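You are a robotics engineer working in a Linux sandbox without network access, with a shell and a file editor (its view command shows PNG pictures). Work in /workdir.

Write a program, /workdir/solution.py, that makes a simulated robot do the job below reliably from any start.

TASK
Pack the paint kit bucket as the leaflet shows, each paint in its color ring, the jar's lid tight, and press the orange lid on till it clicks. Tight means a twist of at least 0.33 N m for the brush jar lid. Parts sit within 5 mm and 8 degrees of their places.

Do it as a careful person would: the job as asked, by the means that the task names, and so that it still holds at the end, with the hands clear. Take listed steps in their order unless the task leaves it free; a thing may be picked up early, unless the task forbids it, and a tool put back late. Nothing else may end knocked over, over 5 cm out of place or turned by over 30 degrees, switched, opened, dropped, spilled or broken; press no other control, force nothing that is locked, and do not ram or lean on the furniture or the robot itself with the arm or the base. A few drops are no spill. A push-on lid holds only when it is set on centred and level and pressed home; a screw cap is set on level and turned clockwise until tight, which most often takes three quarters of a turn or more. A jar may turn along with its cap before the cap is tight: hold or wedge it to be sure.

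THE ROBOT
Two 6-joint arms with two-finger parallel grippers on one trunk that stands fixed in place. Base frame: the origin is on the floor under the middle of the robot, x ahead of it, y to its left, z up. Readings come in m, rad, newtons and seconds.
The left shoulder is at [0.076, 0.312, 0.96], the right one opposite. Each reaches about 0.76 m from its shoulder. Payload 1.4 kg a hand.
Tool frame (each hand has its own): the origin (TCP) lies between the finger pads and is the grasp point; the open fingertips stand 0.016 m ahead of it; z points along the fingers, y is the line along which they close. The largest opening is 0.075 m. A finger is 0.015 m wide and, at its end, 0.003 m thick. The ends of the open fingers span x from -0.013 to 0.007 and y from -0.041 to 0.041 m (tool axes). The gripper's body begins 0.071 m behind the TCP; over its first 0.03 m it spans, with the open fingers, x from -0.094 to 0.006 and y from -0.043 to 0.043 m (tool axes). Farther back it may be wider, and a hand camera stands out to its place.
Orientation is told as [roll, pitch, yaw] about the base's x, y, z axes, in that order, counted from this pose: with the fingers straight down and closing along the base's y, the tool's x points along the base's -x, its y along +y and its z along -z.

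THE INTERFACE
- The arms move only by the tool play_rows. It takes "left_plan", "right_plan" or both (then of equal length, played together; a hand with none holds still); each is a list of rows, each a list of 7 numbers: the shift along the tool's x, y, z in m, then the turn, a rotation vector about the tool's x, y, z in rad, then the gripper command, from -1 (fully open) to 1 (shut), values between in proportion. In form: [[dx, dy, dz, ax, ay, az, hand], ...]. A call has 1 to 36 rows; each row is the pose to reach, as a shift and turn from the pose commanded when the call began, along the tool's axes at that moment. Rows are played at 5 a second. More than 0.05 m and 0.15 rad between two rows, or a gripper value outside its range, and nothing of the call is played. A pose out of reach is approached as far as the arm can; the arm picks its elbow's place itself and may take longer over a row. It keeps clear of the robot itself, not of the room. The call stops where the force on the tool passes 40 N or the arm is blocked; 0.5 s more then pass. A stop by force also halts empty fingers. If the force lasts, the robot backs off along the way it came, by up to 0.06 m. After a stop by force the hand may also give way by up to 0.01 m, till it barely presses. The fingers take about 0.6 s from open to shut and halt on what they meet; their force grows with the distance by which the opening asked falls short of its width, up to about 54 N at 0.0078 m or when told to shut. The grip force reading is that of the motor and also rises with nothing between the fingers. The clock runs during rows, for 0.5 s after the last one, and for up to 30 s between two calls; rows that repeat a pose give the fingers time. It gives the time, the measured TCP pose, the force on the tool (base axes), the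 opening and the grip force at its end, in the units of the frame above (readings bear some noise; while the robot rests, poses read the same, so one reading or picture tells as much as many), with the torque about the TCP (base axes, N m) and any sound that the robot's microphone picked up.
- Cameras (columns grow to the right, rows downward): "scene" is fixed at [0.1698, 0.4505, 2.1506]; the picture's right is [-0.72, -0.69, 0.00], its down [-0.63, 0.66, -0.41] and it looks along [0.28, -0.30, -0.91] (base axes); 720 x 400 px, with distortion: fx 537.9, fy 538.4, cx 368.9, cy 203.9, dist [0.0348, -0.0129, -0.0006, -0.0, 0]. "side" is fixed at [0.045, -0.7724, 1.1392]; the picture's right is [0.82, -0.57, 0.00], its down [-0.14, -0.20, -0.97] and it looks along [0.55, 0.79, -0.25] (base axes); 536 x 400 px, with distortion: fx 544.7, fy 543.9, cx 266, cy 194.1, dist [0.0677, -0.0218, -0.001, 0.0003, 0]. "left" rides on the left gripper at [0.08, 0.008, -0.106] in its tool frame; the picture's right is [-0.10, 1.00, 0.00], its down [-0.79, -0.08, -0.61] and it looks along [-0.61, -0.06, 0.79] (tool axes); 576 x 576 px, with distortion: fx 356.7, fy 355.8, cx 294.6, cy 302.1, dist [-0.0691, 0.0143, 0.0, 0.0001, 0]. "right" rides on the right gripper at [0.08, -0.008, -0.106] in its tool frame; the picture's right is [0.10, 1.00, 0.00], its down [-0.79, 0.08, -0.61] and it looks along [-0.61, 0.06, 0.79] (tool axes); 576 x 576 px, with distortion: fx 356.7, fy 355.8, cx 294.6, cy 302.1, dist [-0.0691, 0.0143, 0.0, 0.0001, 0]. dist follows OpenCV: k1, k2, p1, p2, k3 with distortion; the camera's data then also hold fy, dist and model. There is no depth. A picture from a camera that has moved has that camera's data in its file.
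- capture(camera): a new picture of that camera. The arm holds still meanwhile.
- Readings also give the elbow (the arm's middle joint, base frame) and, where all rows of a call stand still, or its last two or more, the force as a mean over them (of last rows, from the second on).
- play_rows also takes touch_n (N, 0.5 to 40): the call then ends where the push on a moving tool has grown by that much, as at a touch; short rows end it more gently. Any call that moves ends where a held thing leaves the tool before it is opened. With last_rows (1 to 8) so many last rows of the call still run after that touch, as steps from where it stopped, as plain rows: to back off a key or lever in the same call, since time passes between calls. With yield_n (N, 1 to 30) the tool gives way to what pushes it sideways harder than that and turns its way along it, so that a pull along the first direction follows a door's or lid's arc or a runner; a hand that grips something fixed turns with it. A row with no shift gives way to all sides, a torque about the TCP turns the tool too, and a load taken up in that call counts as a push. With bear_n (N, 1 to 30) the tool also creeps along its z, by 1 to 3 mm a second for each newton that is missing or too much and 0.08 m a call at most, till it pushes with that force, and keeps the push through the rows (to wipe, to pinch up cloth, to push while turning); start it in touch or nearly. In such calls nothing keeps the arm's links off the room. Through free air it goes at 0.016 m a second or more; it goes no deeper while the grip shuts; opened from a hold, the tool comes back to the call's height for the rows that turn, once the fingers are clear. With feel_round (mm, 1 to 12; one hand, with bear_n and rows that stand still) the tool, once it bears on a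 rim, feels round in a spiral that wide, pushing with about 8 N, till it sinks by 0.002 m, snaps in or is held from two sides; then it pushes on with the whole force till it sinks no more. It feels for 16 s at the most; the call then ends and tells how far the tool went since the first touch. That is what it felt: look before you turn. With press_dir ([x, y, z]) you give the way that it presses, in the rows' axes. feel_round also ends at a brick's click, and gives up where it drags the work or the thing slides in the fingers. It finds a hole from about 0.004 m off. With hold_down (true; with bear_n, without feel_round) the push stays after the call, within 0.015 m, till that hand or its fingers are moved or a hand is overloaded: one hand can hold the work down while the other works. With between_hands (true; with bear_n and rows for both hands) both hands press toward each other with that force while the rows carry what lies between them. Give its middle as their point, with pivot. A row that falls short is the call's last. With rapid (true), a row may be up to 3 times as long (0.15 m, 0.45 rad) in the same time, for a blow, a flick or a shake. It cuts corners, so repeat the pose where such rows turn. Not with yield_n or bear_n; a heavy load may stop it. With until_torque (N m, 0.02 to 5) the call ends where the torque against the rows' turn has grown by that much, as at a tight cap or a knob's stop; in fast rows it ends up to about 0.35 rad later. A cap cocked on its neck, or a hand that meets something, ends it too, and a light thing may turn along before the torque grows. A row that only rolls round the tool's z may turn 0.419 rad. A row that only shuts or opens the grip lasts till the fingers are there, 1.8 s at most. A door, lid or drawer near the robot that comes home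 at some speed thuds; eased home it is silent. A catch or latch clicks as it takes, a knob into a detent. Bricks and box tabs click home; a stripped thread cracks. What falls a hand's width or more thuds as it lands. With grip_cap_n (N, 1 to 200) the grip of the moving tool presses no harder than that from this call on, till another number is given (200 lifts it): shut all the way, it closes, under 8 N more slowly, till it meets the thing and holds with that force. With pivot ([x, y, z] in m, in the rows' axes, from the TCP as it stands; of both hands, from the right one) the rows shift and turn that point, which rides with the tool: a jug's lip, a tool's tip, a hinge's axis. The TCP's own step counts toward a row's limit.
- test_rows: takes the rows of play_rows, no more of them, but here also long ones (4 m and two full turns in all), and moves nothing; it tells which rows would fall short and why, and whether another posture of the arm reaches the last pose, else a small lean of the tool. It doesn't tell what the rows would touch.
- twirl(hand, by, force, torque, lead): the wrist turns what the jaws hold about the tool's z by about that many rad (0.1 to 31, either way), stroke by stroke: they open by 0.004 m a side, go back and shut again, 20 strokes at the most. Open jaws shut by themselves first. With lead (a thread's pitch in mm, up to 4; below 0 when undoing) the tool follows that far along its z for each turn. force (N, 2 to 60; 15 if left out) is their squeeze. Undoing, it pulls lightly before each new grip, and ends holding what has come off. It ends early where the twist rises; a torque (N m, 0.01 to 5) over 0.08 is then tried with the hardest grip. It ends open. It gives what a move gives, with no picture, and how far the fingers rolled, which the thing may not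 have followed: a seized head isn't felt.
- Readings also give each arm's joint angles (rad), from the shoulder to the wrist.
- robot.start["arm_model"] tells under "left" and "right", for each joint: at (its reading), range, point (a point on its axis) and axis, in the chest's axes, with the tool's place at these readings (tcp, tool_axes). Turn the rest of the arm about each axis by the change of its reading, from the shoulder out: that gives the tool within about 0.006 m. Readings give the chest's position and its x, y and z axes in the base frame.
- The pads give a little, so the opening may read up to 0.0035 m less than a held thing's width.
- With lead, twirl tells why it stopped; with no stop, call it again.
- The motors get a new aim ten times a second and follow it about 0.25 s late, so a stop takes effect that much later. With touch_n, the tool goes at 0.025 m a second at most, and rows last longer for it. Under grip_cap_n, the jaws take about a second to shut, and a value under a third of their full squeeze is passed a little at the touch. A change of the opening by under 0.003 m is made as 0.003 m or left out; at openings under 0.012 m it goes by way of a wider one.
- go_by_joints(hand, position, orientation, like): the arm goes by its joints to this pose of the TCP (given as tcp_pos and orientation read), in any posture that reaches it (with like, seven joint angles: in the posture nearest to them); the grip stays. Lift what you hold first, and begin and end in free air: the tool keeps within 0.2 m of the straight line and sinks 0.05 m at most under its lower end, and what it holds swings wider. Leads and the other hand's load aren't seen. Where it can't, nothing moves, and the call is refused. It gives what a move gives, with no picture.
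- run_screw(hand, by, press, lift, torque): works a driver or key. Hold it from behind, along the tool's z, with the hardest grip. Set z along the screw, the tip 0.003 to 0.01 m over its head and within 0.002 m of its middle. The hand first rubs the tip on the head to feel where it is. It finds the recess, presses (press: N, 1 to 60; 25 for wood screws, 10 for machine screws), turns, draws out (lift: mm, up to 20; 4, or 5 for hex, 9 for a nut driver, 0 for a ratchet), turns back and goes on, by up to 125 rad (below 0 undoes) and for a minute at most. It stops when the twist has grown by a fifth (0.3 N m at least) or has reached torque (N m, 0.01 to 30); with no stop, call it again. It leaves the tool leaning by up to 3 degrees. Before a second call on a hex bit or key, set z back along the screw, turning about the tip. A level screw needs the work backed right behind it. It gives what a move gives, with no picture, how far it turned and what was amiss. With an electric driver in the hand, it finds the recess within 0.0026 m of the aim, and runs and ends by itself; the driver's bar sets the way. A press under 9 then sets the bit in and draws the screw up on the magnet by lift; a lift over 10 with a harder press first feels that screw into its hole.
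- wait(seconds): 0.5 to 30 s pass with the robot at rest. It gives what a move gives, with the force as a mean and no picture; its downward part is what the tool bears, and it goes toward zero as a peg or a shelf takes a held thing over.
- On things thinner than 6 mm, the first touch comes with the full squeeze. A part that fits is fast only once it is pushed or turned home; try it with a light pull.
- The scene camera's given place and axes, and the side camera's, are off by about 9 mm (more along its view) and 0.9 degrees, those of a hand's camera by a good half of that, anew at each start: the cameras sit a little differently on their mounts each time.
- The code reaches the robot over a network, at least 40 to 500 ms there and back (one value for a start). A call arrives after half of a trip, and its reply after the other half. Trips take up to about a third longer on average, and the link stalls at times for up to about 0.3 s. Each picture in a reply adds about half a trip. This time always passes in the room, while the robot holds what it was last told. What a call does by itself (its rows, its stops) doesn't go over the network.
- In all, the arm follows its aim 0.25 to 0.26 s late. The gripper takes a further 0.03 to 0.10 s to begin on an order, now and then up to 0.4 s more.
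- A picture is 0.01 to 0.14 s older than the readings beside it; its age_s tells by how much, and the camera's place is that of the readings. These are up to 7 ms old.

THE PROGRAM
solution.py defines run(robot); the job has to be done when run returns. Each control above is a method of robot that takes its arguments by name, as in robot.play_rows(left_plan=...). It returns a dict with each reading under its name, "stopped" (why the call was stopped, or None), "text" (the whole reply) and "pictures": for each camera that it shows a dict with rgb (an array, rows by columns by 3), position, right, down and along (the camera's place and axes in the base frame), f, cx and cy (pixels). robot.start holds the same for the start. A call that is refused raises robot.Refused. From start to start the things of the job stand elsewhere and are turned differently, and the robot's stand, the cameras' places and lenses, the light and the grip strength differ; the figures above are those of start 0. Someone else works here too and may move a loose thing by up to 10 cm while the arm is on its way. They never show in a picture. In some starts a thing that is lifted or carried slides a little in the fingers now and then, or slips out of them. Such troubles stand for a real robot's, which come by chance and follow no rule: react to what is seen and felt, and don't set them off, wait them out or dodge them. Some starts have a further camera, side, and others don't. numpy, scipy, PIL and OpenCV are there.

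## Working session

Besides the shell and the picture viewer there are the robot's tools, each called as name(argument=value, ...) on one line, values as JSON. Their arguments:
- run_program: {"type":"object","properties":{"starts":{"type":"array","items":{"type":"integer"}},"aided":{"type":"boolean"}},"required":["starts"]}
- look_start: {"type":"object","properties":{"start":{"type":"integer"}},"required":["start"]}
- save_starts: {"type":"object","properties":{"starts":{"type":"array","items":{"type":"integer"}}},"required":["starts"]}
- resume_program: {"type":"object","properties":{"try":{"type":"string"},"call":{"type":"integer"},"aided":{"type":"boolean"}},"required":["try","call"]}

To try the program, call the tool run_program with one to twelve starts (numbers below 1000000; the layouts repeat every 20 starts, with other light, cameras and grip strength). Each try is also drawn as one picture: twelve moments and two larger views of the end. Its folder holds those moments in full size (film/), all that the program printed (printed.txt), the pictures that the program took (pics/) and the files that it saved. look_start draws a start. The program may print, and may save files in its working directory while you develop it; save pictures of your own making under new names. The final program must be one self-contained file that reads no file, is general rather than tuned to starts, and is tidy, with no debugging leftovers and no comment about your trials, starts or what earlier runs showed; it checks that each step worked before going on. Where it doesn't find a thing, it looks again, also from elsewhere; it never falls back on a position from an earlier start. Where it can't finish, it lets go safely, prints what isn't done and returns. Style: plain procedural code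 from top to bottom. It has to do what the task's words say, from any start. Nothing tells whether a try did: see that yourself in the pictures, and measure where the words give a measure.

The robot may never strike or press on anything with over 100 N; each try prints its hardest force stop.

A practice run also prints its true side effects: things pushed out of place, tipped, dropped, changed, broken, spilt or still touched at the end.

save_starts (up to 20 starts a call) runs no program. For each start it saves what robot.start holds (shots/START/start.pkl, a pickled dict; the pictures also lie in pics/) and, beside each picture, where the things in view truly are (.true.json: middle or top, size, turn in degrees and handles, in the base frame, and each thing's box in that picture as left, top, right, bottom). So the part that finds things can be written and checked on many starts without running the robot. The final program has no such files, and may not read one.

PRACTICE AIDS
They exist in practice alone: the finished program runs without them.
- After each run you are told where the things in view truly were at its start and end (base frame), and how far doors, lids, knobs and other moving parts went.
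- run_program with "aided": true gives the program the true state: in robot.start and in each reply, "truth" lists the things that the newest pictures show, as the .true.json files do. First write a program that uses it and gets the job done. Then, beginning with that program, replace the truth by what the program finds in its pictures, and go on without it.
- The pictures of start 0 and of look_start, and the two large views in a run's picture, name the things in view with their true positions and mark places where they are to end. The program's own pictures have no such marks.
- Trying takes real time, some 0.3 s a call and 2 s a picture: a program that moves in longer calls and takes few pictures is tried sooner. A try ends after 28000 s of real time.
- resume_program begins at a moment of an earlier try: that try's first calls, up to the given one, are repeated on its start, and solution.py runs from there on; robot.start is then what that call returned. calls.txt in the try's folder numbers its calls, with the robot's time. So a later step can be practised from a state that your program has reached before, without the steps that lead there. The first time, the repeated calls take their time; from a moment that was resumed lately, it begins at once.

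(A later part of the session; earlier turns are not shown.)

```bash
cd /workdir && cat off.py; awk '/STEP 24/,/STEP 25/' runs/050_start39/dbg/log.txt | cut -c1-170 | head -90
```

```text
import sys,glob,subprocess,os
parts=[open(f).read() for f in sorted(glob.glob('/workdir/src/[a-y]_*.py'))]+[open('/workdir/src/z_dev.py').read()]
open('/workdir/devlib.py','w').write('\n\n'.join(parts)); sys.path.insert(0,'/workdir')
from devlib import *
import devlib
def rundir(run,s=''): return sorted(glob.glob(f'/workdir/runs/{run:03d}_start{s}*'))[0]
def load(run,key,s=''):
    return restore(pickle.load(open(f'{rundir(run,s)}/dbg/s{key}.pkl','rb')))
def loadpic(run,n,s=''):
    S=pickle.load(open(f'{rundir(run,s)}/dbg/p{n:03d}.pkl','rb')); S['P']=S['P'].astype(float); w=restore(S); D.truth=S['truth']
    p=dict(S['picture']); p['rgb']=cv2.imdecode(p['rgb'],1); return w,prepare(w,S['camera'],p)
def save(ims,cols=3):
    h=max(i.shape[0] for i in ims); w=max(i.shape[1] for i in ims); ims=[np.pad(i,((0,h-i.shape[0]),(0,w-i.shape[1]),(0,0))) for i in ims]
    cols=min(cols,len(ims)); ims+=[ims[0]*0]*(-len(ims)%cols)
    cv2.imwrite('/workdir/tmp/a.png',np.vstack([np.hstack(ims[i:i+cols]) for i in range(0,len(ims),cols)])[...,::-1])
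[595] == STEP 24 pack tray real 1537
[595] take tray at [ 691.2 -285.5    0.3] right merit 4.8 lean 45 bearing 1
[599]   look 143 r all 0.90 low: | tray 0.90/251 err [17.8 11.8 -7.4] tilt 0.0/0
[603]   look 144 r all 0.92 low: | tray 0.92/264 err [17.8 11.9 -7.5] tilt 0.0/0
[607]   look 145 r all 0.91 low: | tray 0.92/259 err [17.8 12.  -7.6] tilt 0.0/0
[609]   shut 55.5
[609] take -> True
[609] set tray w 55.5 on bucket [454.6 -31.6  98.7]
[613]   look 146 r all 0.75 low: | tray 0.79/250 err [13.2  6.5 -4.9] tilt 1.3/1
[614]   look 147 l all 0.67 low:yellow0.3/39 | tray 0.82/325 err [12.8  6.8 -4.8] tilt 1.3/1
[618]   look 148 r all 0.75 low: | tray 0.80/247 err [11.9  7.7 -5.4] tilt 0.2/0
[619]   look 149 l all 0.79 low: | tray 0.81/308 err [12.4  7.3 -5. ] tilt 0.1/0
[623]   look 150 r all 0.71 low:caddy0.2/24 | tray 0.78/250 err [12.8  6.2 -5.3] tilt 0.4/0
[624]   look 151 l all 0.77 low: | tray 0.81/311 err [12.8  6.4 -5.4] tilt 0.3/0
[628]   look 152 r all 0.70 low:caddy0.1/24 | tray 0.78/247 err [13.2  7.  -5.6] tilt 0.3/0
[629]   look 153 l all 0.77 low: | tray 0.81/315 err [13.   7.  -5.3] tilt 0.3/0
[631]   lower False from [-0.2  0.7 -1.8] to [ 6.4  5.3 36.5] q2 1.63 drop 0 Fz -0.7->5.4
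[634]   look 154 r all 0.74 low:caddy0.3/16 | tray 0.80/247 err [13.   6.9 -5.6] tilt 0.9/1
[635]   look 155 l all 0.78 low: | tray 0.75/316 err [13.  7. -5.] tilt 0.9/1
[639]   look 156 r all 0.83 low: | tray 0.86/229 err [12.6  6.8 -6. ] tilt 0.3/0
[640]   look 157 l all 0.80 low: | tray 0.76/309 err [12.7  6.6 -5.6] tilt 0.2/0
[644]   look 158 r all 0.73 low:caddy0.2/25 | tray 0.80/248 err [13.3  7.2 -6.1] tilt 0.3/0
[645]   look 159 l all 0.78 low: | tray 0.83/309 err [12.9  7.1 -5.6] tilt 0.1/0
[647]   lower False from [ 0.4 -0.5 -2. ] to [ 4.6  2.  36.1] q2 1.64 drop 0 Fz 0.8->4.2
[650]   look 160 r all 0.70 low: | tray 0.82/247 err [12.7  7.4 -4.9] tilt 1.2/1
[651]   look 161 l all 0.69 low: | tray 0.76/316 err [12.6  6.9 -5.6] tilt 1.2/1
[655]   look 162 r all 0.69 low:caddy0.1/23 | tray 0.81/247 err [12.3  6.2 -6.2] tilt 0.4/0
[656]   look 163 l all 0.70 low:caddy0.1/17 | tray 0.77/311 err [12.5  5.8 -5. ] tilt 0.3/0
[658]   lower False from [-1.7 -0.5  0.5] to [ 1.3  2.  33.7] q2 1.64 drop 0 Fz -0.6->4.1
[661]   look 164 r all 0.67 low:caddy0.2/17 | tray 0.75/250 err [11.1  6.5 -5.1] tilt 3.4/4
[662]   look 165 l all 0.73 low: | tray 0.76/321 err [11.7  5.8 -4.8] tilt 4.1/4
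[666]   look 166 r all 0.67 low:caddy0.1/17 | tray 0.77/253 err [11.7  5.8 -6.3] tilt 1.1/1
[667]   look 167 l all 0.76 low: | tray 0.83/303 err [12.5  5.3 -5.4] tilt 0.9/1
[671]   look 168 r all 0.68 low:caddy0.1/35 | tray 0.80/254 err [12.   5.9 -6.8] tilt 0.4/0
[672]   look 169 l all 0.78 low: | tray 0.85/312 err [12.1  5.7 -4.8] tilt 0.3/0
[674]   lower False from [-0.4  1.6 -0.2] to [ 3.4  4.8 36.3] q2 1.67 drop 0 Fz -0.1->4.4
[677]   look 170 r all 0.69 low: | tray 0.80/254 err [10.7  5.5 -6.5] tilt 0.7/1
[678]   look 171 l all 0.81 low: | tray 0.82/314 err [11.2  5.2 -5.7] tilt 0.9/1
[682]   look 172 r all 0.71 low:caddy0.1/30 | tray 0.83/256 err [11.9  6.2 -6.5] tilt 0.6/0
[683]   look 173 l all 0.71 low:caddy0.1/20 | tray 0.80/320 err [11.6  5.8 -6. ] tilt 0.4/0
[687]   look 174 r all 0.70 low:caddy0.1/29 | tray 0.80/256 err [11.1  5.5 -5.6] tilt 0.6/0
[688]   look 175 l all 0.73 low:caddy0.2/26 | tray 0.83/329 err [11.2  5.4 -5.7] tilt 0.4/0
[692]   look 176 r all 0.68 low:caddy0.1/31 | tray 0.79/256 err [11.2  5.3 -6.8] tilt 0.6/0
[693]   look 177 l all 0.73 low:caddy0.2/25 | tray 0.84/325 err [11.3  5.2 -5.6] tilt 0.4/0
[697]   lower False from [ 2.1  0.5 -0.3] to [ 8.6  6.4 36.1] q2 1.65 drop 0 Fz -0.3->4.4
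[700]   look 178 r all 0.70 low:caddy0.1/29 | tray 0.80/254 err [11.1  5.5 -6. ] tilt 0.4/1
[701]   look 179 l all 0.79 low: | tray 0.83/323 err [11.1  5.4 -5.7] tilt 0.3/1
[705]   look 180 r all 0.67 low:caddy0.1/38 | tray 0.80/256 err [12.1  5.6 -6.8] tilt 0.3/0
[706]   look 181 l all 0.72 low:caddy0.2/18 | tray 0.82/316 err [11.7  5.6 -5.3] tilt 0.1/0
[710]   look 182 r all 0.68 low:caddy0.1/35 | tray 0.79/255 err [11.3  6.1 -5.8] tilt 0.3/0
[711]   look 183 l all 0.71 low:caddy0.2/19 | tray 0.80/324 err [11.   6.  -5.5] tilt 0.1/0
[713]   look 184 r all 0.68 low:caddy0.1/35 | tray 0.78/255 err [11.9  5.6 -5.8] tilt 0.5/0
[714]   look 185 l all 0.70 low:caddy0.1/19 | tray 0.80/320 err [11.9  5.7 -5.9] tilt 0.4/0
[718]   lower False from [ 0.2 -1.4 -0.3] to [ 4.6 -4.  28.6] q2 1.69 drop 0 Fz -1.3->10.9
[721]   look 186 r all 0.74 low: | tray 0.78/260 err [12.1  6.1 -6.9] tilt 4.5/5
[722]   look 187 l all 0.79 low: | tray 0.82/273 err [11.9  6.1 -6.3] tilt 4.5/5
[726]   look 188 r all 0.70 low:caddy0.1/30,green0.0/21 | tray 0.83/253 err [11.2  7.9 -5.9] tilt 0.4/0
[727]   look 189 l all 0.77 low:caddy0.2/17 | tray 0.84/322 err [11.   7.3 -5.5] tilt 0.5/0
[729]   lower False from [-1.4  1.4  0.9] to [ 1.2  3.8 35.5] q2 1.69 drop 0 Fz -0.1->6.6
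[732]   look 190 r all 0.70 low: | tray 0.76/259 err [10.7  7.  -5.2] tilt 1.9/2
[733]   look 191 l all 0.76 low: | tray 0.81/323 err [10.9  6.1 -5.9] tilt 2.0/2
[737]   look 192 r all 0.69 low:caddy0.4/45,green0.2/21 | tray 0.82/254 err [10.6  6.7 -6. ] tilt 0.4/0
[738]   look 193 l all 0.70 low:caddy0.0/17 | tray 0.81/324 err [ 9.9  6.2 -5.6] tilt 0.3/0
[740]   lower False from [ 1.2  1.8 -0.1] to [ 6.   5.9 36.1] q2 1.68 drop 0 Fz 0.0->6.0
[743]   look 194 r all 0.70 low:green0.0/16 | tray 0.82/255 err [ 9.2  6.1 -6. ] tilt 0.4/1
[744]   look 195 l all 0.75 low: | tray 0.81/325 err [ 9.8  5.9 -5.1] tilt 0.4/1
[748]   look 196 r all 0.72 low:caddy0.4/41,green0.2/21 | tray 0.83/254 err [10.4  5.9 -6.2] tilt 0.4/0
[749]   look 197 l all 0.68 low:caddy0.1/27 | tray 0.83/320 err [10.3  6.5 -5.8] tilt 0.2/0
[751]   lower False from [ 1.8 -1.6  1.7] to [ 7.4  3.1 36.5] q2 1.68 drop 0 Fz -0.5->3.5
[754]   look 198 r all 0.71 low:caddy0.1/24,green0.1/18 | tray 0.84/256 err [ 9.6  6.2 -6.6] tilt 0.5/1
[755]   look 199 l all 0.71 low:caddy0.1/20 | tray 0.81/325 err [ 9.8  5.9 -5.9] tilt 0.6/1
[759]   look 200 r all 0.74 low: | tray 0.83/255 err [10.8  5.1 -6.9] tilt 0.5/0
[760]   look 201 l all 0.73 low: | tray 0.78/307 err [10.6  5.9 -5.6] tilt 0.3/0
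[762]   lower False from [-2.7 -2.2 -3.1] to [ 0.1  0.5 34. ] q2 1.70 drop 0 Fz -0.4->3.8
[766] set_down -> False
[766] set tray w 55.5 on bucket [459.6 -27.1  98.7]
[772]   look 202 r all 0.80 low: | tray 0.80/264 err [ 9.9  6.4 -5. ] tilt 1.2/1
[773]   look 203 l all 0.73 low:cap0.4/31 | tray 0.90/358 err [11.9  7.1 -5.4] tilt 1.4/1
[776]   look 204 r all 0.81 low: | tray 0.86/257 err [11.9  7.7 -5.5] tilt 0.4/0
[777]   look 205 l all 0.73 low: | tray 0.79/309 err [11.8  7.3 -5.2] tilt 0.3/0
[779]   look 206 r all 0.80 low: | tray 0.86/259 err [12.2  7.3 -5.8] tilt 0.7/1
[780]   look 207 l all 0.75 low: | tray 0.84/316 err [12.3  7.3 -5.7] tilt 0.6/1
[783]   look 208 r all 0.85 low: | tray 0.92/204 err [10.7  6.7 -5.3] tilt 1.6/2
[785]   lower True from [ 0.1 -0.2 -1.1] to [2.6 2.3 1. ] q2 1.77 drop 0 Fz 0.5->4.3
[789]   look 209 r all 0.88 low: | tray 0.83/232 err [ 9.7  5.7 -5.5] tilt 0.2/0
[789] set_down -> True
[789] == STEP 25 pack brush 1 real 2021
```

```bash
cd /workdir && cat src/d_sight.py
```

```text
# ---------------------------------------------------------------- pictures

FINGER = np.array([(-42.5, 1.3, -31.1), (-16.5, -0.2, -0.9), (-4.2, -0.1, 13.4), (5.8, 0, 13.7),
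                   (7.3, 2.2, 13.3), (8, 6.6, -15), (8.7, 20.8, -50.9)]) * MM
FINGER_ROOT = np.array([(-66, 2, -57), (8.7, 24, -58), (8.7, 26, -72), (8.7, 2, -72), (-66, 2, -72)]) * MM
BODY = np.array([[(x, y, z) for x in xs for y in (-half, half) for z in zs]
                 for xs, half, zs in (((-90, 10), 62, (-70, -100)), ((-90, 10), 45, (-100, -260)), ((0, 100), 28, (-90, -150)))]) * MM


def camera_frame(picture):
    return frame(picture["position"], turn(rotvec(np.c_[picture["right"], picture["down"], picture["along"]])))


def project(pic, C, P):
    """Pixels of points P for the picture's lens standing at C."""
    Q = ((P - C[:3, 3]) @ C[:3, :3]).astype(P.dtype)
    z = np.maximum(Q[..., 2], 1e-3)
    x, y = Q[..., 0] / z, Q[..., 1] / z
    k1, k2, p1, p2 = pic.dist[:4].tolist()
    r = np.minimum(x * x + y * y, 2.0)
    g = 1 + k1 * r + k2 * r * r
    return np.stack([x * g + 2 * p1 * x * y + p2 * (r + 2 * x * x),
                     y * g + 2 * p2 * x * y + p1 * (r + 2 * y * y)], -1) * np.diag(pic.K)[:2] + pic.K[:2, 2]


def rays(pic, C, uv):
    xy = cv2.undistortPoints(uv.reshape(-1, 1, 2), pic.K, pic.dist)[:, 0]
    return unit(np.c_[xy, np.ones(len(xy))]) @ C[:3, :3].T


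def sample(image, uv):
    flat = np.asarray(uv, np.float32).reshape(len(uv), -1, 2)
    return cv2.remap(image, flat, None, cv2.INTER_LINEAR, borderMode=cv2.BORDER_REPLICATE).reshape(uv.shape[:-1] + image.shape[2:])


def tone(rgb):
    """Log brightness and two log colour ratios: steps in them do not depend on exposure or colour cast."""
    g = np.log(np.asarray(rgb, np.float32) + 10)
    return np.stack([0.7 * g.mean(-1), g[..., 0] - g[..., 1], (g[..., 0] + g[..., 1]) / 2 - g[..., 2]], -1)


def on_fingers(P, opening):
    """Points given for one finger, with y from its pad outward, placed on both."""
    return [(P + Y * opening / 2) * [1, side, 1] for side in (1, -1)]


def prepare(w, camera, picture):
    """A picture made ready for matching, with the grippers masked out."""
    image = cv2.GaussianBlur(picture["rgb"].astype(np.float32), (0, 0), 0.6)
    pic = Record(camera=camera, image=image, tones={}, dist=np.array(picture.get("dist", np.zeros(5)), float),
                 K=np.array([[picture["f"], 0, picture["cx"]], [0, picture.get("fy", picture["f"]), picture["cy"]], [0, 0, 1]]))
    clear = np.zeros(image.shape[:2], np.uint8)
    clear[1:-1, 1:-1] = 1
    if camera in HANDS and w.arms[camera].mount_support < 0.85 and w.arms[camera].opening > 0.07:
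        find_mount(w.arms[camera], pic)
    pic.C = camera_node(w, camera, w.x)[0]
    for arm in w.arms.values():
        for part in (*on_fingers(np.r_[FINGER, FINGER_ROOT], arm.opening), *(BODY[:1] if camera == arm.name else BODY)):
            P = apply(arm.T, part)
            if ((P - pic.C[:3, 3]) @ pic.C[:3, 2]).min() > (-1 if camera == arm.name else 0.05):
                cv2.fillConvexPoly(clear, cv2.convexHull(project(pic, pic.C, P).round().astype(np.int32)), 0)
    pic.clear = cv2.erode(clear, np.ones((7, 7), np.uint8)).astype(np.float32)
    return pic


def find_mount(arm, pic):
    """Finds where a hand's camera truly sits from the outline of the open fingers."""
    corners = [between(a, b, 2 * n)[::2] for a, b, n in zip(FINGER, FINGER[1:], (10, 8, 4, 1, 8, 16))]
    tangent = np.concatenate([np.tile(b - a, (len(c), 1)) for a, b, c in zip(FINGER, FINGER[1:], corners)])
    P, D = np.concatenate(on_fingers(np.concatenate(corners), arm.opening)), np.r_[tangent, tangent * [-1, 1, -1]]
    along = unit(project(pic, arm.given_mount, P + 1e-3 * D) - project(pic, arm.given_mount, P))
    n, grey = np.c_[along[:, 1], -along[:, 0]], pic.image.mean(-1)
    shifts = np.mgrid[-18:19:1.5, -12:13:1.5, -18:19:1.5].reshape(3, -1).T * MM
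    uv = project(pic, arm.given_mount, P - shifts[:, None])
    rise = np.clip(np.log((sample(grey, uv + 3 * n) + 10) / (sample(grey, uv - 3 * n) + 10)), -0.2, 0.5)
    d = np.r_[shifts[rise.mean(1).argmax()], 0, 0, 0]
    prior = np.diag(1 / np.square([0.006] * 3 + [0.004] * 3))
    for width in (5, 3, 2, 2):
        uv, s = project(pic, nudged(arm.given_mount, d), P), np.arange(-width - 1, width + 1.1, 0.5)
        line = sample(grey, uv[:, None] + s[:, None] * n[:, None])
        slope = line[:, 2:] - line[:, :-2]
        offset = s[1:-1][slope.argmax(1)]
        weight = np.clip((slope.max(1) - 2) / 4, 0, 1) / (1 + (2 * offset / width) ** 2)
        J = np.stack([((project(pic, nudged(arm.given_mount, d + e), P) - uv) * n).sum(1) / 1e-5 for e in np.eye(6) * 1e-5], 1)
        d = d + np.linalg.solve((J.T * weight) @ J + prior, (J.T * weight) @ offset - prior @ d)
    if weight.mean() > arm.mount_support:
        arm.mount, arm.mount_support = nudged(arm.given_mount, d), weight.mean()


def camera_node(w, camera, x):
    T, G = node_of(w, camera, x)
    return (T @ w.arms[camera].mount if camera in HANDS else T), G


def visible_edges(pic, C, things, among, count=None):
    """Edge points of things that should show among the others, each with the step in tone expected across it."""
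    eye, found = C[:3, 3], []
    for thing in things:
        pitch = np.clip(norm(thing.T[:3, 3] - eye) / pic.K[0, 0] * 3, 3 * MM, 5 * MM) * (1 + 5 * thing.high[1])
        local, tangent = edges_of(thing, eye, pitch)
        P = apply(thing.T, local)
        uv = project(pic, C, P)
        k = np.flatnonzero(((P - eye) @ C[:3, 2] > 0.03) & (sample(pic.clear, uv) > 0.99))
        along = unit(project(pic, C, P[k] + 1e-4 * tangent[k] @ thing.T[:3, :3].T) - uv[k])
        found.append((np.full(len(k), [t.name for t in among].index(thing.name)), local[k], P[k], uv[k], along[:, ::-1] * [-1, 1]))
    who, local, P, uv, n = (np.concatenate(column) for column in zip(*found))
    k, step, owner = np.zeros(0, int), np.zeros((0, 3)), np.zeros((2, 0))
    if len(who):
        hits = cast(among, eye, rays(pic, C, np.r_[uv + 0.8 * n, uv - 0.8 * n]))
        depth, colour, owner = (a.reshape(2, len(who), *a.shape[1:]) for a in hits)
        step, beyond = tone(colour[0]) - tone(colour[1]), depth - norm(P - eye)
        k = np.flatnonzero((beyond.min(0) > -0.012) & (np.abs(beyond).min(0) < 0.012) & (owner == who).any(0) & (norm(step) > 0.06))
    if count and len(k) > count:
        k = k[np.linspace(0, len(k) - 1, count).astype(int)]
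    names = np.array([t.name for t in among])
    return Record(who=names[who[k]], local=local[k], P=P[k], n=n[k], step=step[k], backed=owner.min(0)[k] >= 0)


def likeness(pic, C, P, edges, width):
    """For each set of places P (sets, points, 3) of the edge points, how well the picture agrees, up to 1."""
    if width not in pic.tones:
        pic.tones[width] = tone(cv2.GaussianBlur(pic.image, (0, 0), 0.4 * width))
    uv, n, step = project(pic, C, P.astype(np.float32)), edges.n, edges.step.astype(np.float32)
    seen = sample(pic.tones[width], uv + width * n) - sample(pic.tones[width], uv - width * n)
    like = 2 * np.einsum("spc,pc->sp", seen, step) / (np.einsum("spc,spc->sp", seen, seen) + (step ** 2).sum(-1) + 0.02)
    return (like * sample(pic.clear, uv)).mean(1)


def best_twist(w, pic, C, edges, spread):
    """The small motion of some edge points, drawn from a covariance of twists, that suits the picture best."""
    values, vectors = np.linalg.eigh(spread)
    root, P = vectors * np.sqrt(np.maximum(values, 0)), edges.P
    stray = max(norm(project(pic, C, P + t[:3] + np.cross(t[3:], P)) - project(pic, C, P)).mean() for t in root.T)
    best, scale = np.zeros(6), 1.2
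    while stray * scale > 1.5:
        draws = np.r_[[best], best + scale * w.random.normal(size=(1500 if stray * scale > 6 else 300, 6))]
        twists = draws @ root.T
        moved = apply(frame(twists[:, :3], np.eye(3) + np.cross(np.eye(3), twists[:, None, 3:])), P)
        width = 8 if stray * scale > 20 else 4 if stray * scale > 6 else 2
        best = draws[(likeness(pic, C, moved, edges, width) - 0.002 * (draws ** 2).sum(1)).argmax()]
        scale *= 0.4
    return root @ best


def find_edges(pic, uv, n, step, width):
    """For each point the offset along n of the edge most like the expected one, and how sure that is.

    Shade can make the brighter side the darker one, so such an edge counts too, though less.
    """
    s = np.arange(-width - 2, width + 2.1)
    line = uv[:, None] + s[:, None] * n[:, None]
    rgb = sum(sample(pic.image, line + k * n[:, None, ::-1] * [-1, 1]) for k in (-1.5, 0, 1.5)) / 3
    tones = tone(rgb)
    seen, raw = tones[:, 2:] - tones[:, :-2], norm(rgb[:, 2:] - rgb[:, :-2])
    size = norm(seen)
    like, shaded = (np.clip(((unit(seen) * unit(step * sign)[:, None]).sum(-1) - 0.3) / 0.6, 0, 1) for sign in (1, [-1, 1, 1]))
    peak = np.pad((raw[:, 1:-1] >= raw[:, :-2]) & (raw[:, 1:-1] > raw[:, 2:]), ((0, 0), (1, 1)))
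    wanted = np.clip(0.3 * norm(step), 0.04, 0.25)[:, None]
    score = peak * np.maximum(like, 0.7 * shaded) * size ** 2 / (size ** 2 + wanted ** 2) * (sample(pic.clear, line[:, 1:-1]) > 0.99)
    i = np.clip((score * np.exp(-0.5 * (s[1:-1] / (0.8 * width)) ** 2)).argmax(1), 1, raw.shape[1] - 2)
    k = np.arange(len(uv))
    a, b, c = raw[k, i - 1], raw[k, i], raw[k, i + 1]
    return s[1:-1][i] + np.clip(0.5 * (a - c) / np.minimum(a - 2 * b + c, -1e-6), -0.5, 0.5), score[k, i]


def rough_fit(w, pic):
    """A first guess of the unknowns: the camera is lined up with the scene, then each unsure thing by itself."""
    x, things = w.x.copy(), known(w)
    C, view = camera_node(w, pic.camera, x)
    standing = [t for t in things if t.parent not in HANDS]
    edges = visible_edges(pic, C, standing, things, 250)
    if len(edges.who) > 20:
        G = np.mean([w.things[name].G for name in edges.who], 0) - view
        spread = G @ w.P @ G.T
        x += w.P @ G.T @ np.linalg.solve(spread + 1e-10 * np.eye(6), best_twist(w, pic, C, edges, spread))
    for thing in things:
        own = w.P[np.ix_(thing.slot, thing.slot)]
        if np.trace(own[:3, :3]) > (1.5 * MM) ** 2:
            refresh(w, x)
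            C, G = camera_node(w, pic.camera, x)[0], thing.G[:, thing.slot]
            edges = visible_edges(pic, C, [w.things[name] for name in family(w, thing.name)], things, 80)
            if len(edges.who) > 12:
                x[thing.slot] += np.linalg.solve(G, best_twist(w, pic, C, edges, G @ own @ G.T))
    return x


def fit(w, pic):
    """Updates the filter from a picture. Returns the share of each thing's edges that was found, and their number."""
    x, things, widths = rough_fit(w, pic), known(w), (6, 4, 3, 2, 2) if pic.camera in HANDS else (3, 2, 2)
    for i, width in enumerate(widths):
        refresh(w, x)
        C, view = camera_node(w, pic.camera, x)
        if i % 2 == 0:
            edges = visible_edges(pic, C, things, things)
        H, pull, support = np.zeros_like(w.P), np.zeros(len(x)), {}
        for name in np.unique(edges.who):
            k, thing = edges.who == name, w.things[name]
            P, n = apply(thing.T, edges.local[k]), edges.n[k]
            uv = project(pic, C, P)
            offset, sure = find_edges(pic, uv, n, edges.step[k], width)
            weight = sure / (1 + (offset / (0.4 * width)) ** 2)
            found = (sure > 0.3) & (np.abs(offset) < 0.6 * width)
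            count = np.where(found | edges.backed[k], 1, 0.2).sum()
            support[name] = found.sum() / count, round(count)
            weight *= np.clip((support[name][0] - 0.25) / 0.2, 0, 1) / (1 + weight.sum() / 60)
            g = np.stack([((project(pic, C, P + e) - uv) * n).sum(1) / 1e-5 for e in np.eye(3) * 1e-5], 1)
            J, G = np.c_[g, np.cross(P, g)] / 0.8, thing.G - view
            H += G.T @ ((J.T * weight) @ J) @ G
            pull += G.T @ ((J.T * weight) @ offset) / 0.8
        after = np.linalg.solve(np.eye(len(x)) + w.P @ H, w.P)
        x = w.x + after @ (pull + H @ (x - w.x))
    w.x, w.P, pic.C = x, (after + after.T) / 2, camera_node(w, pic.camera, x)[0]
    refresh(w, x)
    return support


def take_picture(w, camera):
    return prepare(w, camera, w.robot.capture(camera=camera)["pictures"][camera])


def leeway(thing):
    """How a thing is apt to shift, per unit of shift: in the fingers, in its seat or on the mat."""
    if thing.parent in HANDS:
        return np.array([1, 0.1, 1, 3, 20, 3])
    return np.array([1, 1, 1, 12, 12, 12]) * (0.4 if thing.name in PAINTS else 1) if thing.parent else ON_MAT


def matched(support, names):
    """The share of these things' edges that was found."""
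    shares, counts = np.array([support[name] for name in names if name in support] + [(0, 1)]).T
    return np.average(shares, weights=counts)


def look(w, camera):
    """Takes a picture and learns from it. What fits badly is given more freedom in a second go."""
    if camera in HANDS:
        loosen(w, w.arms[camera].slots[2], 0.25 * SHAKE)
    for thing in known(w):
        loosen(w, thing.slot, leeway(thing) * (0.7 if thing.parent in HANDS else 0.1) * MM)
    pic, before = take_picture(w, camera), (w.x.copy(), w.P.copy())
    pic.support = fit(w, pic)
    poor = [name for name, (share, count) in pic.support.items() if share < 0.4 and count > 15 and name != "mat"]
    if poor:
        first = w.x, w.P, pic.C
        w.x, w.P = before
        for name in {bearer(w, name) for name in poor}:
            loosen(w, w.things[name].slot, leeway(w.things[name]) * 5 * MM)
        if camera in HANDS and matched(pic.support, w.things) < 0.45:
            loosen(w, w.arms[camera].slots[2], 3 * SHAKE)
        refresh(w, w.x)
        second = fit(w, pic)
        if any(matched(second, [name]) > 0.5 for name in poor) and matched(second, w.things) > matched(pic.support, w.things):
            pic.support = second
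        else:
            w.x, w.P, pic.C = first
            refresh(w, w.x)
    return pic


# ---------------------------------------------------------------- searching for things

TURNS = {"mat": 2, "lid": 2, "tray": 2, "bucket": 2, "caddy": 1, "brush 1": 1, "brush 2": 1}


def symmetry(name):
    """In how many turns about its upright axis a thing looks the same; 24 stands for round."""
    return TURNS.get(name, 24)


def grey_of(w, pic):
    """The tone that the grey mat has in this picture."""
    mat = w.things["mat"]
    P = np.mgrid[-0.18:0.18:0.01, -0.43:0.43:0.01, 0:1].reshape(3, -1).T
    P = apply(mat.T, P) if mat.known else P + [0.58, 0, 0]
    uv = project(pic, pic.C, P[room(known(w, ["mat"]), P) > 0.01])
    uv = uv[sample(pic.clear, uv) > 0.99]
    return np.median(tone(sample(pic.image, uv) if len(uv) > 50 else pic.image.reshape(-1, 3)), 0)


def patches(pic, C, thing, others=()):
    """Points on and closely round a thing, with the tones that they should have with the thing and without it."""
    uv = project(pic, C, apply(thing.T, thing.skin))
    low, high = np.clip([uv.min(0), uv.max(0)], 0, pic.clear.shape[::-1])
    rim = 0.1 * (high - low).min() + 1
    pitch = np.sqrt(np.prod(high - low + 2 * rim) / (400 if others else 110))
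    uv = np.stack(np.meshgrid(*[np.arange(a - rim, b + rim, pitch) for a, b in zip(low, high)]), -1).reshape(-1, 2)
    D = rays(pic, C, uv)
    depth, colour, _ = cast([thing], C[:3, 3], D)
    behind, backdrop, _ = cast(others, C[:3, 3], D)
    own = depth < behind
    glossy = [np.hypot(colour, gloss * (colour.max(1, keepdims=True) > 70)) for gloss in (0, 60, 100)]
    return Record(P=C[:3, 3] + D * np.where(own, depth, -C[2, 3] / np.minimum(D[:, 2], -0.05))[:, None], own=own,
                  present=tone(np.where(own[:, None], glossy, backdrop)) - tone(GREY), absent=tone([backdrop]) - tone(GREY))


def presence(pic, C, P, patch, grey):
    """For each set of places P (sets, points, 3) of the patches, how much better the colours fit with the thing: -1 to 1."""
    uv = project(pic, C, P.astype(np.float32))
    seen, clear = tone(sample(pic.image, uv)) - grey, sample(pic.clear, uv)
    weight = np.where(patch.own, 1, 0.3)
    without, within = ((((seen - model[:, None]) ** 2 @ [0.5, 1, 1]).min(0) * clear + 0.01) @ weight
                       for model in (patch.absent, patch.present))
    return (without - within) / (without + within)


def vacant(w, name, P, need=0.01):
    """Whether no other thing stands on the points P of the mat."""
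    return room(known(w, ["mat", *family(w, name)]), P * [1, 1, 0] + 6 * MM * Z) > need


def search(w, pic, name, centre, radius, rest=np.eye(4)):
    """The pose on the mat, within a radius (x, y) of a centre, in which a thing suits the picture best, and how well."""
    probe, C = whole(w, name), pic.C
    size = norm(np.ptp(apply(rest, probe.skin), axis=0)[:2]) / 2
    pixel = norm(np.r_[centre, 0] - C[:3, 3]) / pic.K[0, 0]
    pitch = 4 * MM if size < 0.06 else 6 * MM if size < 0.2 else 10 * MM
    width = max(1.5, round(0.8 * pitch / pixel))
    period = 2 * np.pi / (symmetry(name) if rest[2, 2] > 0.9 else 1)
    yaws = yaw_of(probe.T) + np.arange(-period / 2, period / 2, 2 * pitch / size) if period > 1 else [0.0]
    tiles = np.ceil(2 * np.array(radius) / (min(60 * pixel, 0.2) * (1 if size < 0.045 else 3)))
    anchors = [c + (np.arange(m) + 0.5 - m / 2) * 2 * r / m for c, r, m in zip(centre, radius, tiles)]
    shifts = np.stack(np.meshgrid(*[np.arange(-r, r, pitch) for r in radius / tiles], [0]), -1).reshape(-1, 3)
    others, grey, found = known(w, family(w, name)), grey_of(w, pic), []
    for anchor in np.stack(np.meshgrid(*anchors, [0]), -1).reshape(-1, 3):
        free = shifts[vacant(w, name, anchor + shifts) | (rest[2, 3] > 0.03)]
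        for yaw in yaws if len(free) else ():
            probe.T = frame(anchor) @ spin(Z, yaw) @ rest
            edges = visible_edges(pic, C, [probe], [probe], 40 if size < 0.06 else 70)
            if len(edges.who) > 12:
                like = likeness(pic, C, edges.P + free[:, None], edges, width)
                k, patch = np.argsort(-like)[:40], patches(pic, C, probe)
                like = like[k] + presence(pic, C, patch.P + free[k, None], patch, grey) * (name != "mat")
                rival = np.where(norm(free[k] - free[k[like.argmax()]]) > 0.02, like, -9).argmax()
                found += [(like[i], frame(free[k[i]]) @ probe.T) for i in {like.argmax(), rival}]
    best = -9, None
    for _, probe.T in sorted(found, key=lambda f: -f[0])[:10]:
        G = follow((np.eye(4), np.zeros((6, 6))), probe.T, np.arange(6), np.zeros(6))[1] * [1, 1, 0, 0, 0, 1 / size] * pitch
        probe.T = suited(w, pic, probe, others, G)
        in_view = sample(pic.clear, project(pic, C, apply(probe.T, probe.skin))).mean()
        best = max(best, (min(1, in_view / 0.7) * agreement(pic, probe, others, grey), probe.T), key=lambda f: f[0])
    return best


def suited(w, pic, thing, others, G):
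    """A thing's pose, nudged to suit a picture by about as much as the twists in the columns of G."""
    edges = visible_edges(pic, pic.C, [thing], [thing, *others], 120)
    twist = best_twist(w, pic, pic.C, edges, G @ G.T) if len(edges.who) > 12 else np.zeros(6)
    return nudged(thing.T, np.r_[twist[:3] + np.cross(twist[3:], thing.T[:3, 3]), twist[3:]])


def agreement(pic, thing, others, grey):
    """How well a thing's edges and colours show in a picture: near 0 if it isn't there, over 1 if it plainly is."""
    C = pic.C
    edges, patch = visible_edges(pic, C, [thing], [thing, *others], 150), patches(pic, C, thing, others)
    if len(edges.who) < 12:
        return 0.0
    offset, sure = find_edges(pic, project(pic, C, edges.P), edges.n, edges.step, 2)
    share = (sure / (1 + (offset / 1.5) ** 4)).mean()
    return 2 * share if thing.name in ("mat", "bucket") else share + presence(pic, C, patch.P[None], patch, grey)[0]
```

```bash
cd /workdir && cat m.py z.py; python m.py 50 s=start39 146 147 152 153 c=2 k=1.2
```

```text
import sys,glob,cv2,numpy as np
# usage: m.py run n1 n2 ... [crop=x0,y0,x1,y1] [k=scale] [raw]
run=glob.glob(f'/workdir/runs/{int(sys.argv[1]):03d}_*'+''.join(a[2:] for a in sys.argv if a.startswith('s=')))[0]; crop=None;k=None;ims=[];cols=3
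for a in sys.argv[2:]:
    if a.startswith('crop='): crop=[int(v) for v in a[5:].split(',')]
    if a.startswith('k='): k=float(a[2:])
    if a.startswith('c='): cols=int(a[2:])
for a in sys.argv[2:]:
    if a.isdigit():
        if 'raw' in sys.argv:
            import pickle; sys.path.insert(0,'/workdir'); im=cv2.imdecode(pickle.load(open(f'{run}/dbg/p{int(a):03d}.pkl','rb'))['picture']['rgb'],1)[...,::-1].copy()
        else: im=cv2.imread(f'{run}/dbg/p{int(a):03d}.jpg')
        if crop: im=im[crop[1]:crop[3],crop[0]:crop[2]]
        elif im.shape[0]==576: im=im[:500]
        im=cv2.resize(im,None,fx=k or .8,fy=k or .8,interpolation=cv2.INTER_AREA if (k or .8)<1 else cv2.INTER_CUBIC); cv2.putText(im,a,(4,16),0,.5,(0,255,255),1); ims.append(im)
h=max(i.shape[0] for i in ims); w=max(i.shape[1] for i in ims); ims=[np.pad(i,((0,h-i.shape[0]),(0,w-i.shape[1]),(0,0))) for i in ims]
cols=min(cols,len(ims)); ims+=[ims[0]*0]*(-len(ims)%cols)
cv2.imwrite('/workdir/tmp/a.png',np.vstack([np.hstack(ims[i:i+cols]) for i in range(0,len(ims),cols)]))
# z.py run start n1 n2.. [crop=] [k=] [g=gain] [pre] [raw]: refit and draw at high zoom
from off import *
import sys
a=sys.argv; run,st=int(a[1]),a[2]; crop=(0,0,576,420); k=1.2; g=1.0; cols=2
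for s in a:
    if s.startswith('crop='): crop=[int(v) for v in s[5:].split(',')]
    if s.startswith('k='): k=float(s[2:])
    if s.startswith('g='): g=float(s[2:])
    if s.startswith('c='): cols=int(s[2:])
ims=[]
for n in [int(s) for s in a[3:] if s.isdigit()]:
    w,pic=loadpic(run,n,st)
    if 'pre' not in a: S=fit(w,pic); print(n,{x:f'{v[0]:.2f}/{v[1]}' for x,v in S.items()}.__repr__().replace("'",'').replace('np.str_',''))
    T=known(w); E=visible_edges(pic,pic.C,T,T); uv=project(pic,pic.C,E.P); off,sure=find_edges(pic,uv,E.n,E.step,2)
    im=cv2.resize((255*np.clip(pic.image/255,0,1)**(1/g)).astype('u1'),None,fx=k,fy=k,interpolation=cv2.INTER_CUBIC)
    if 'raw' not in a:
        for u,o,s in zip(uv,off,sure): cv2.circle(im,tuple(int(round(v)) for v in (u+.5)*k-.5),1,(0,255,0) if s>.3 and abs(o)<1.2 else (255,0,255),-1)
    im=im[int(crop[1]*k):int(crop[3]*k),int(crop[0]*k):int(crop[2]*k)].copy(); cv2.putText(im,str(n),(4,16),0,.5,(255,255,0),1); ims.append(im)
save(ims,cols)
```

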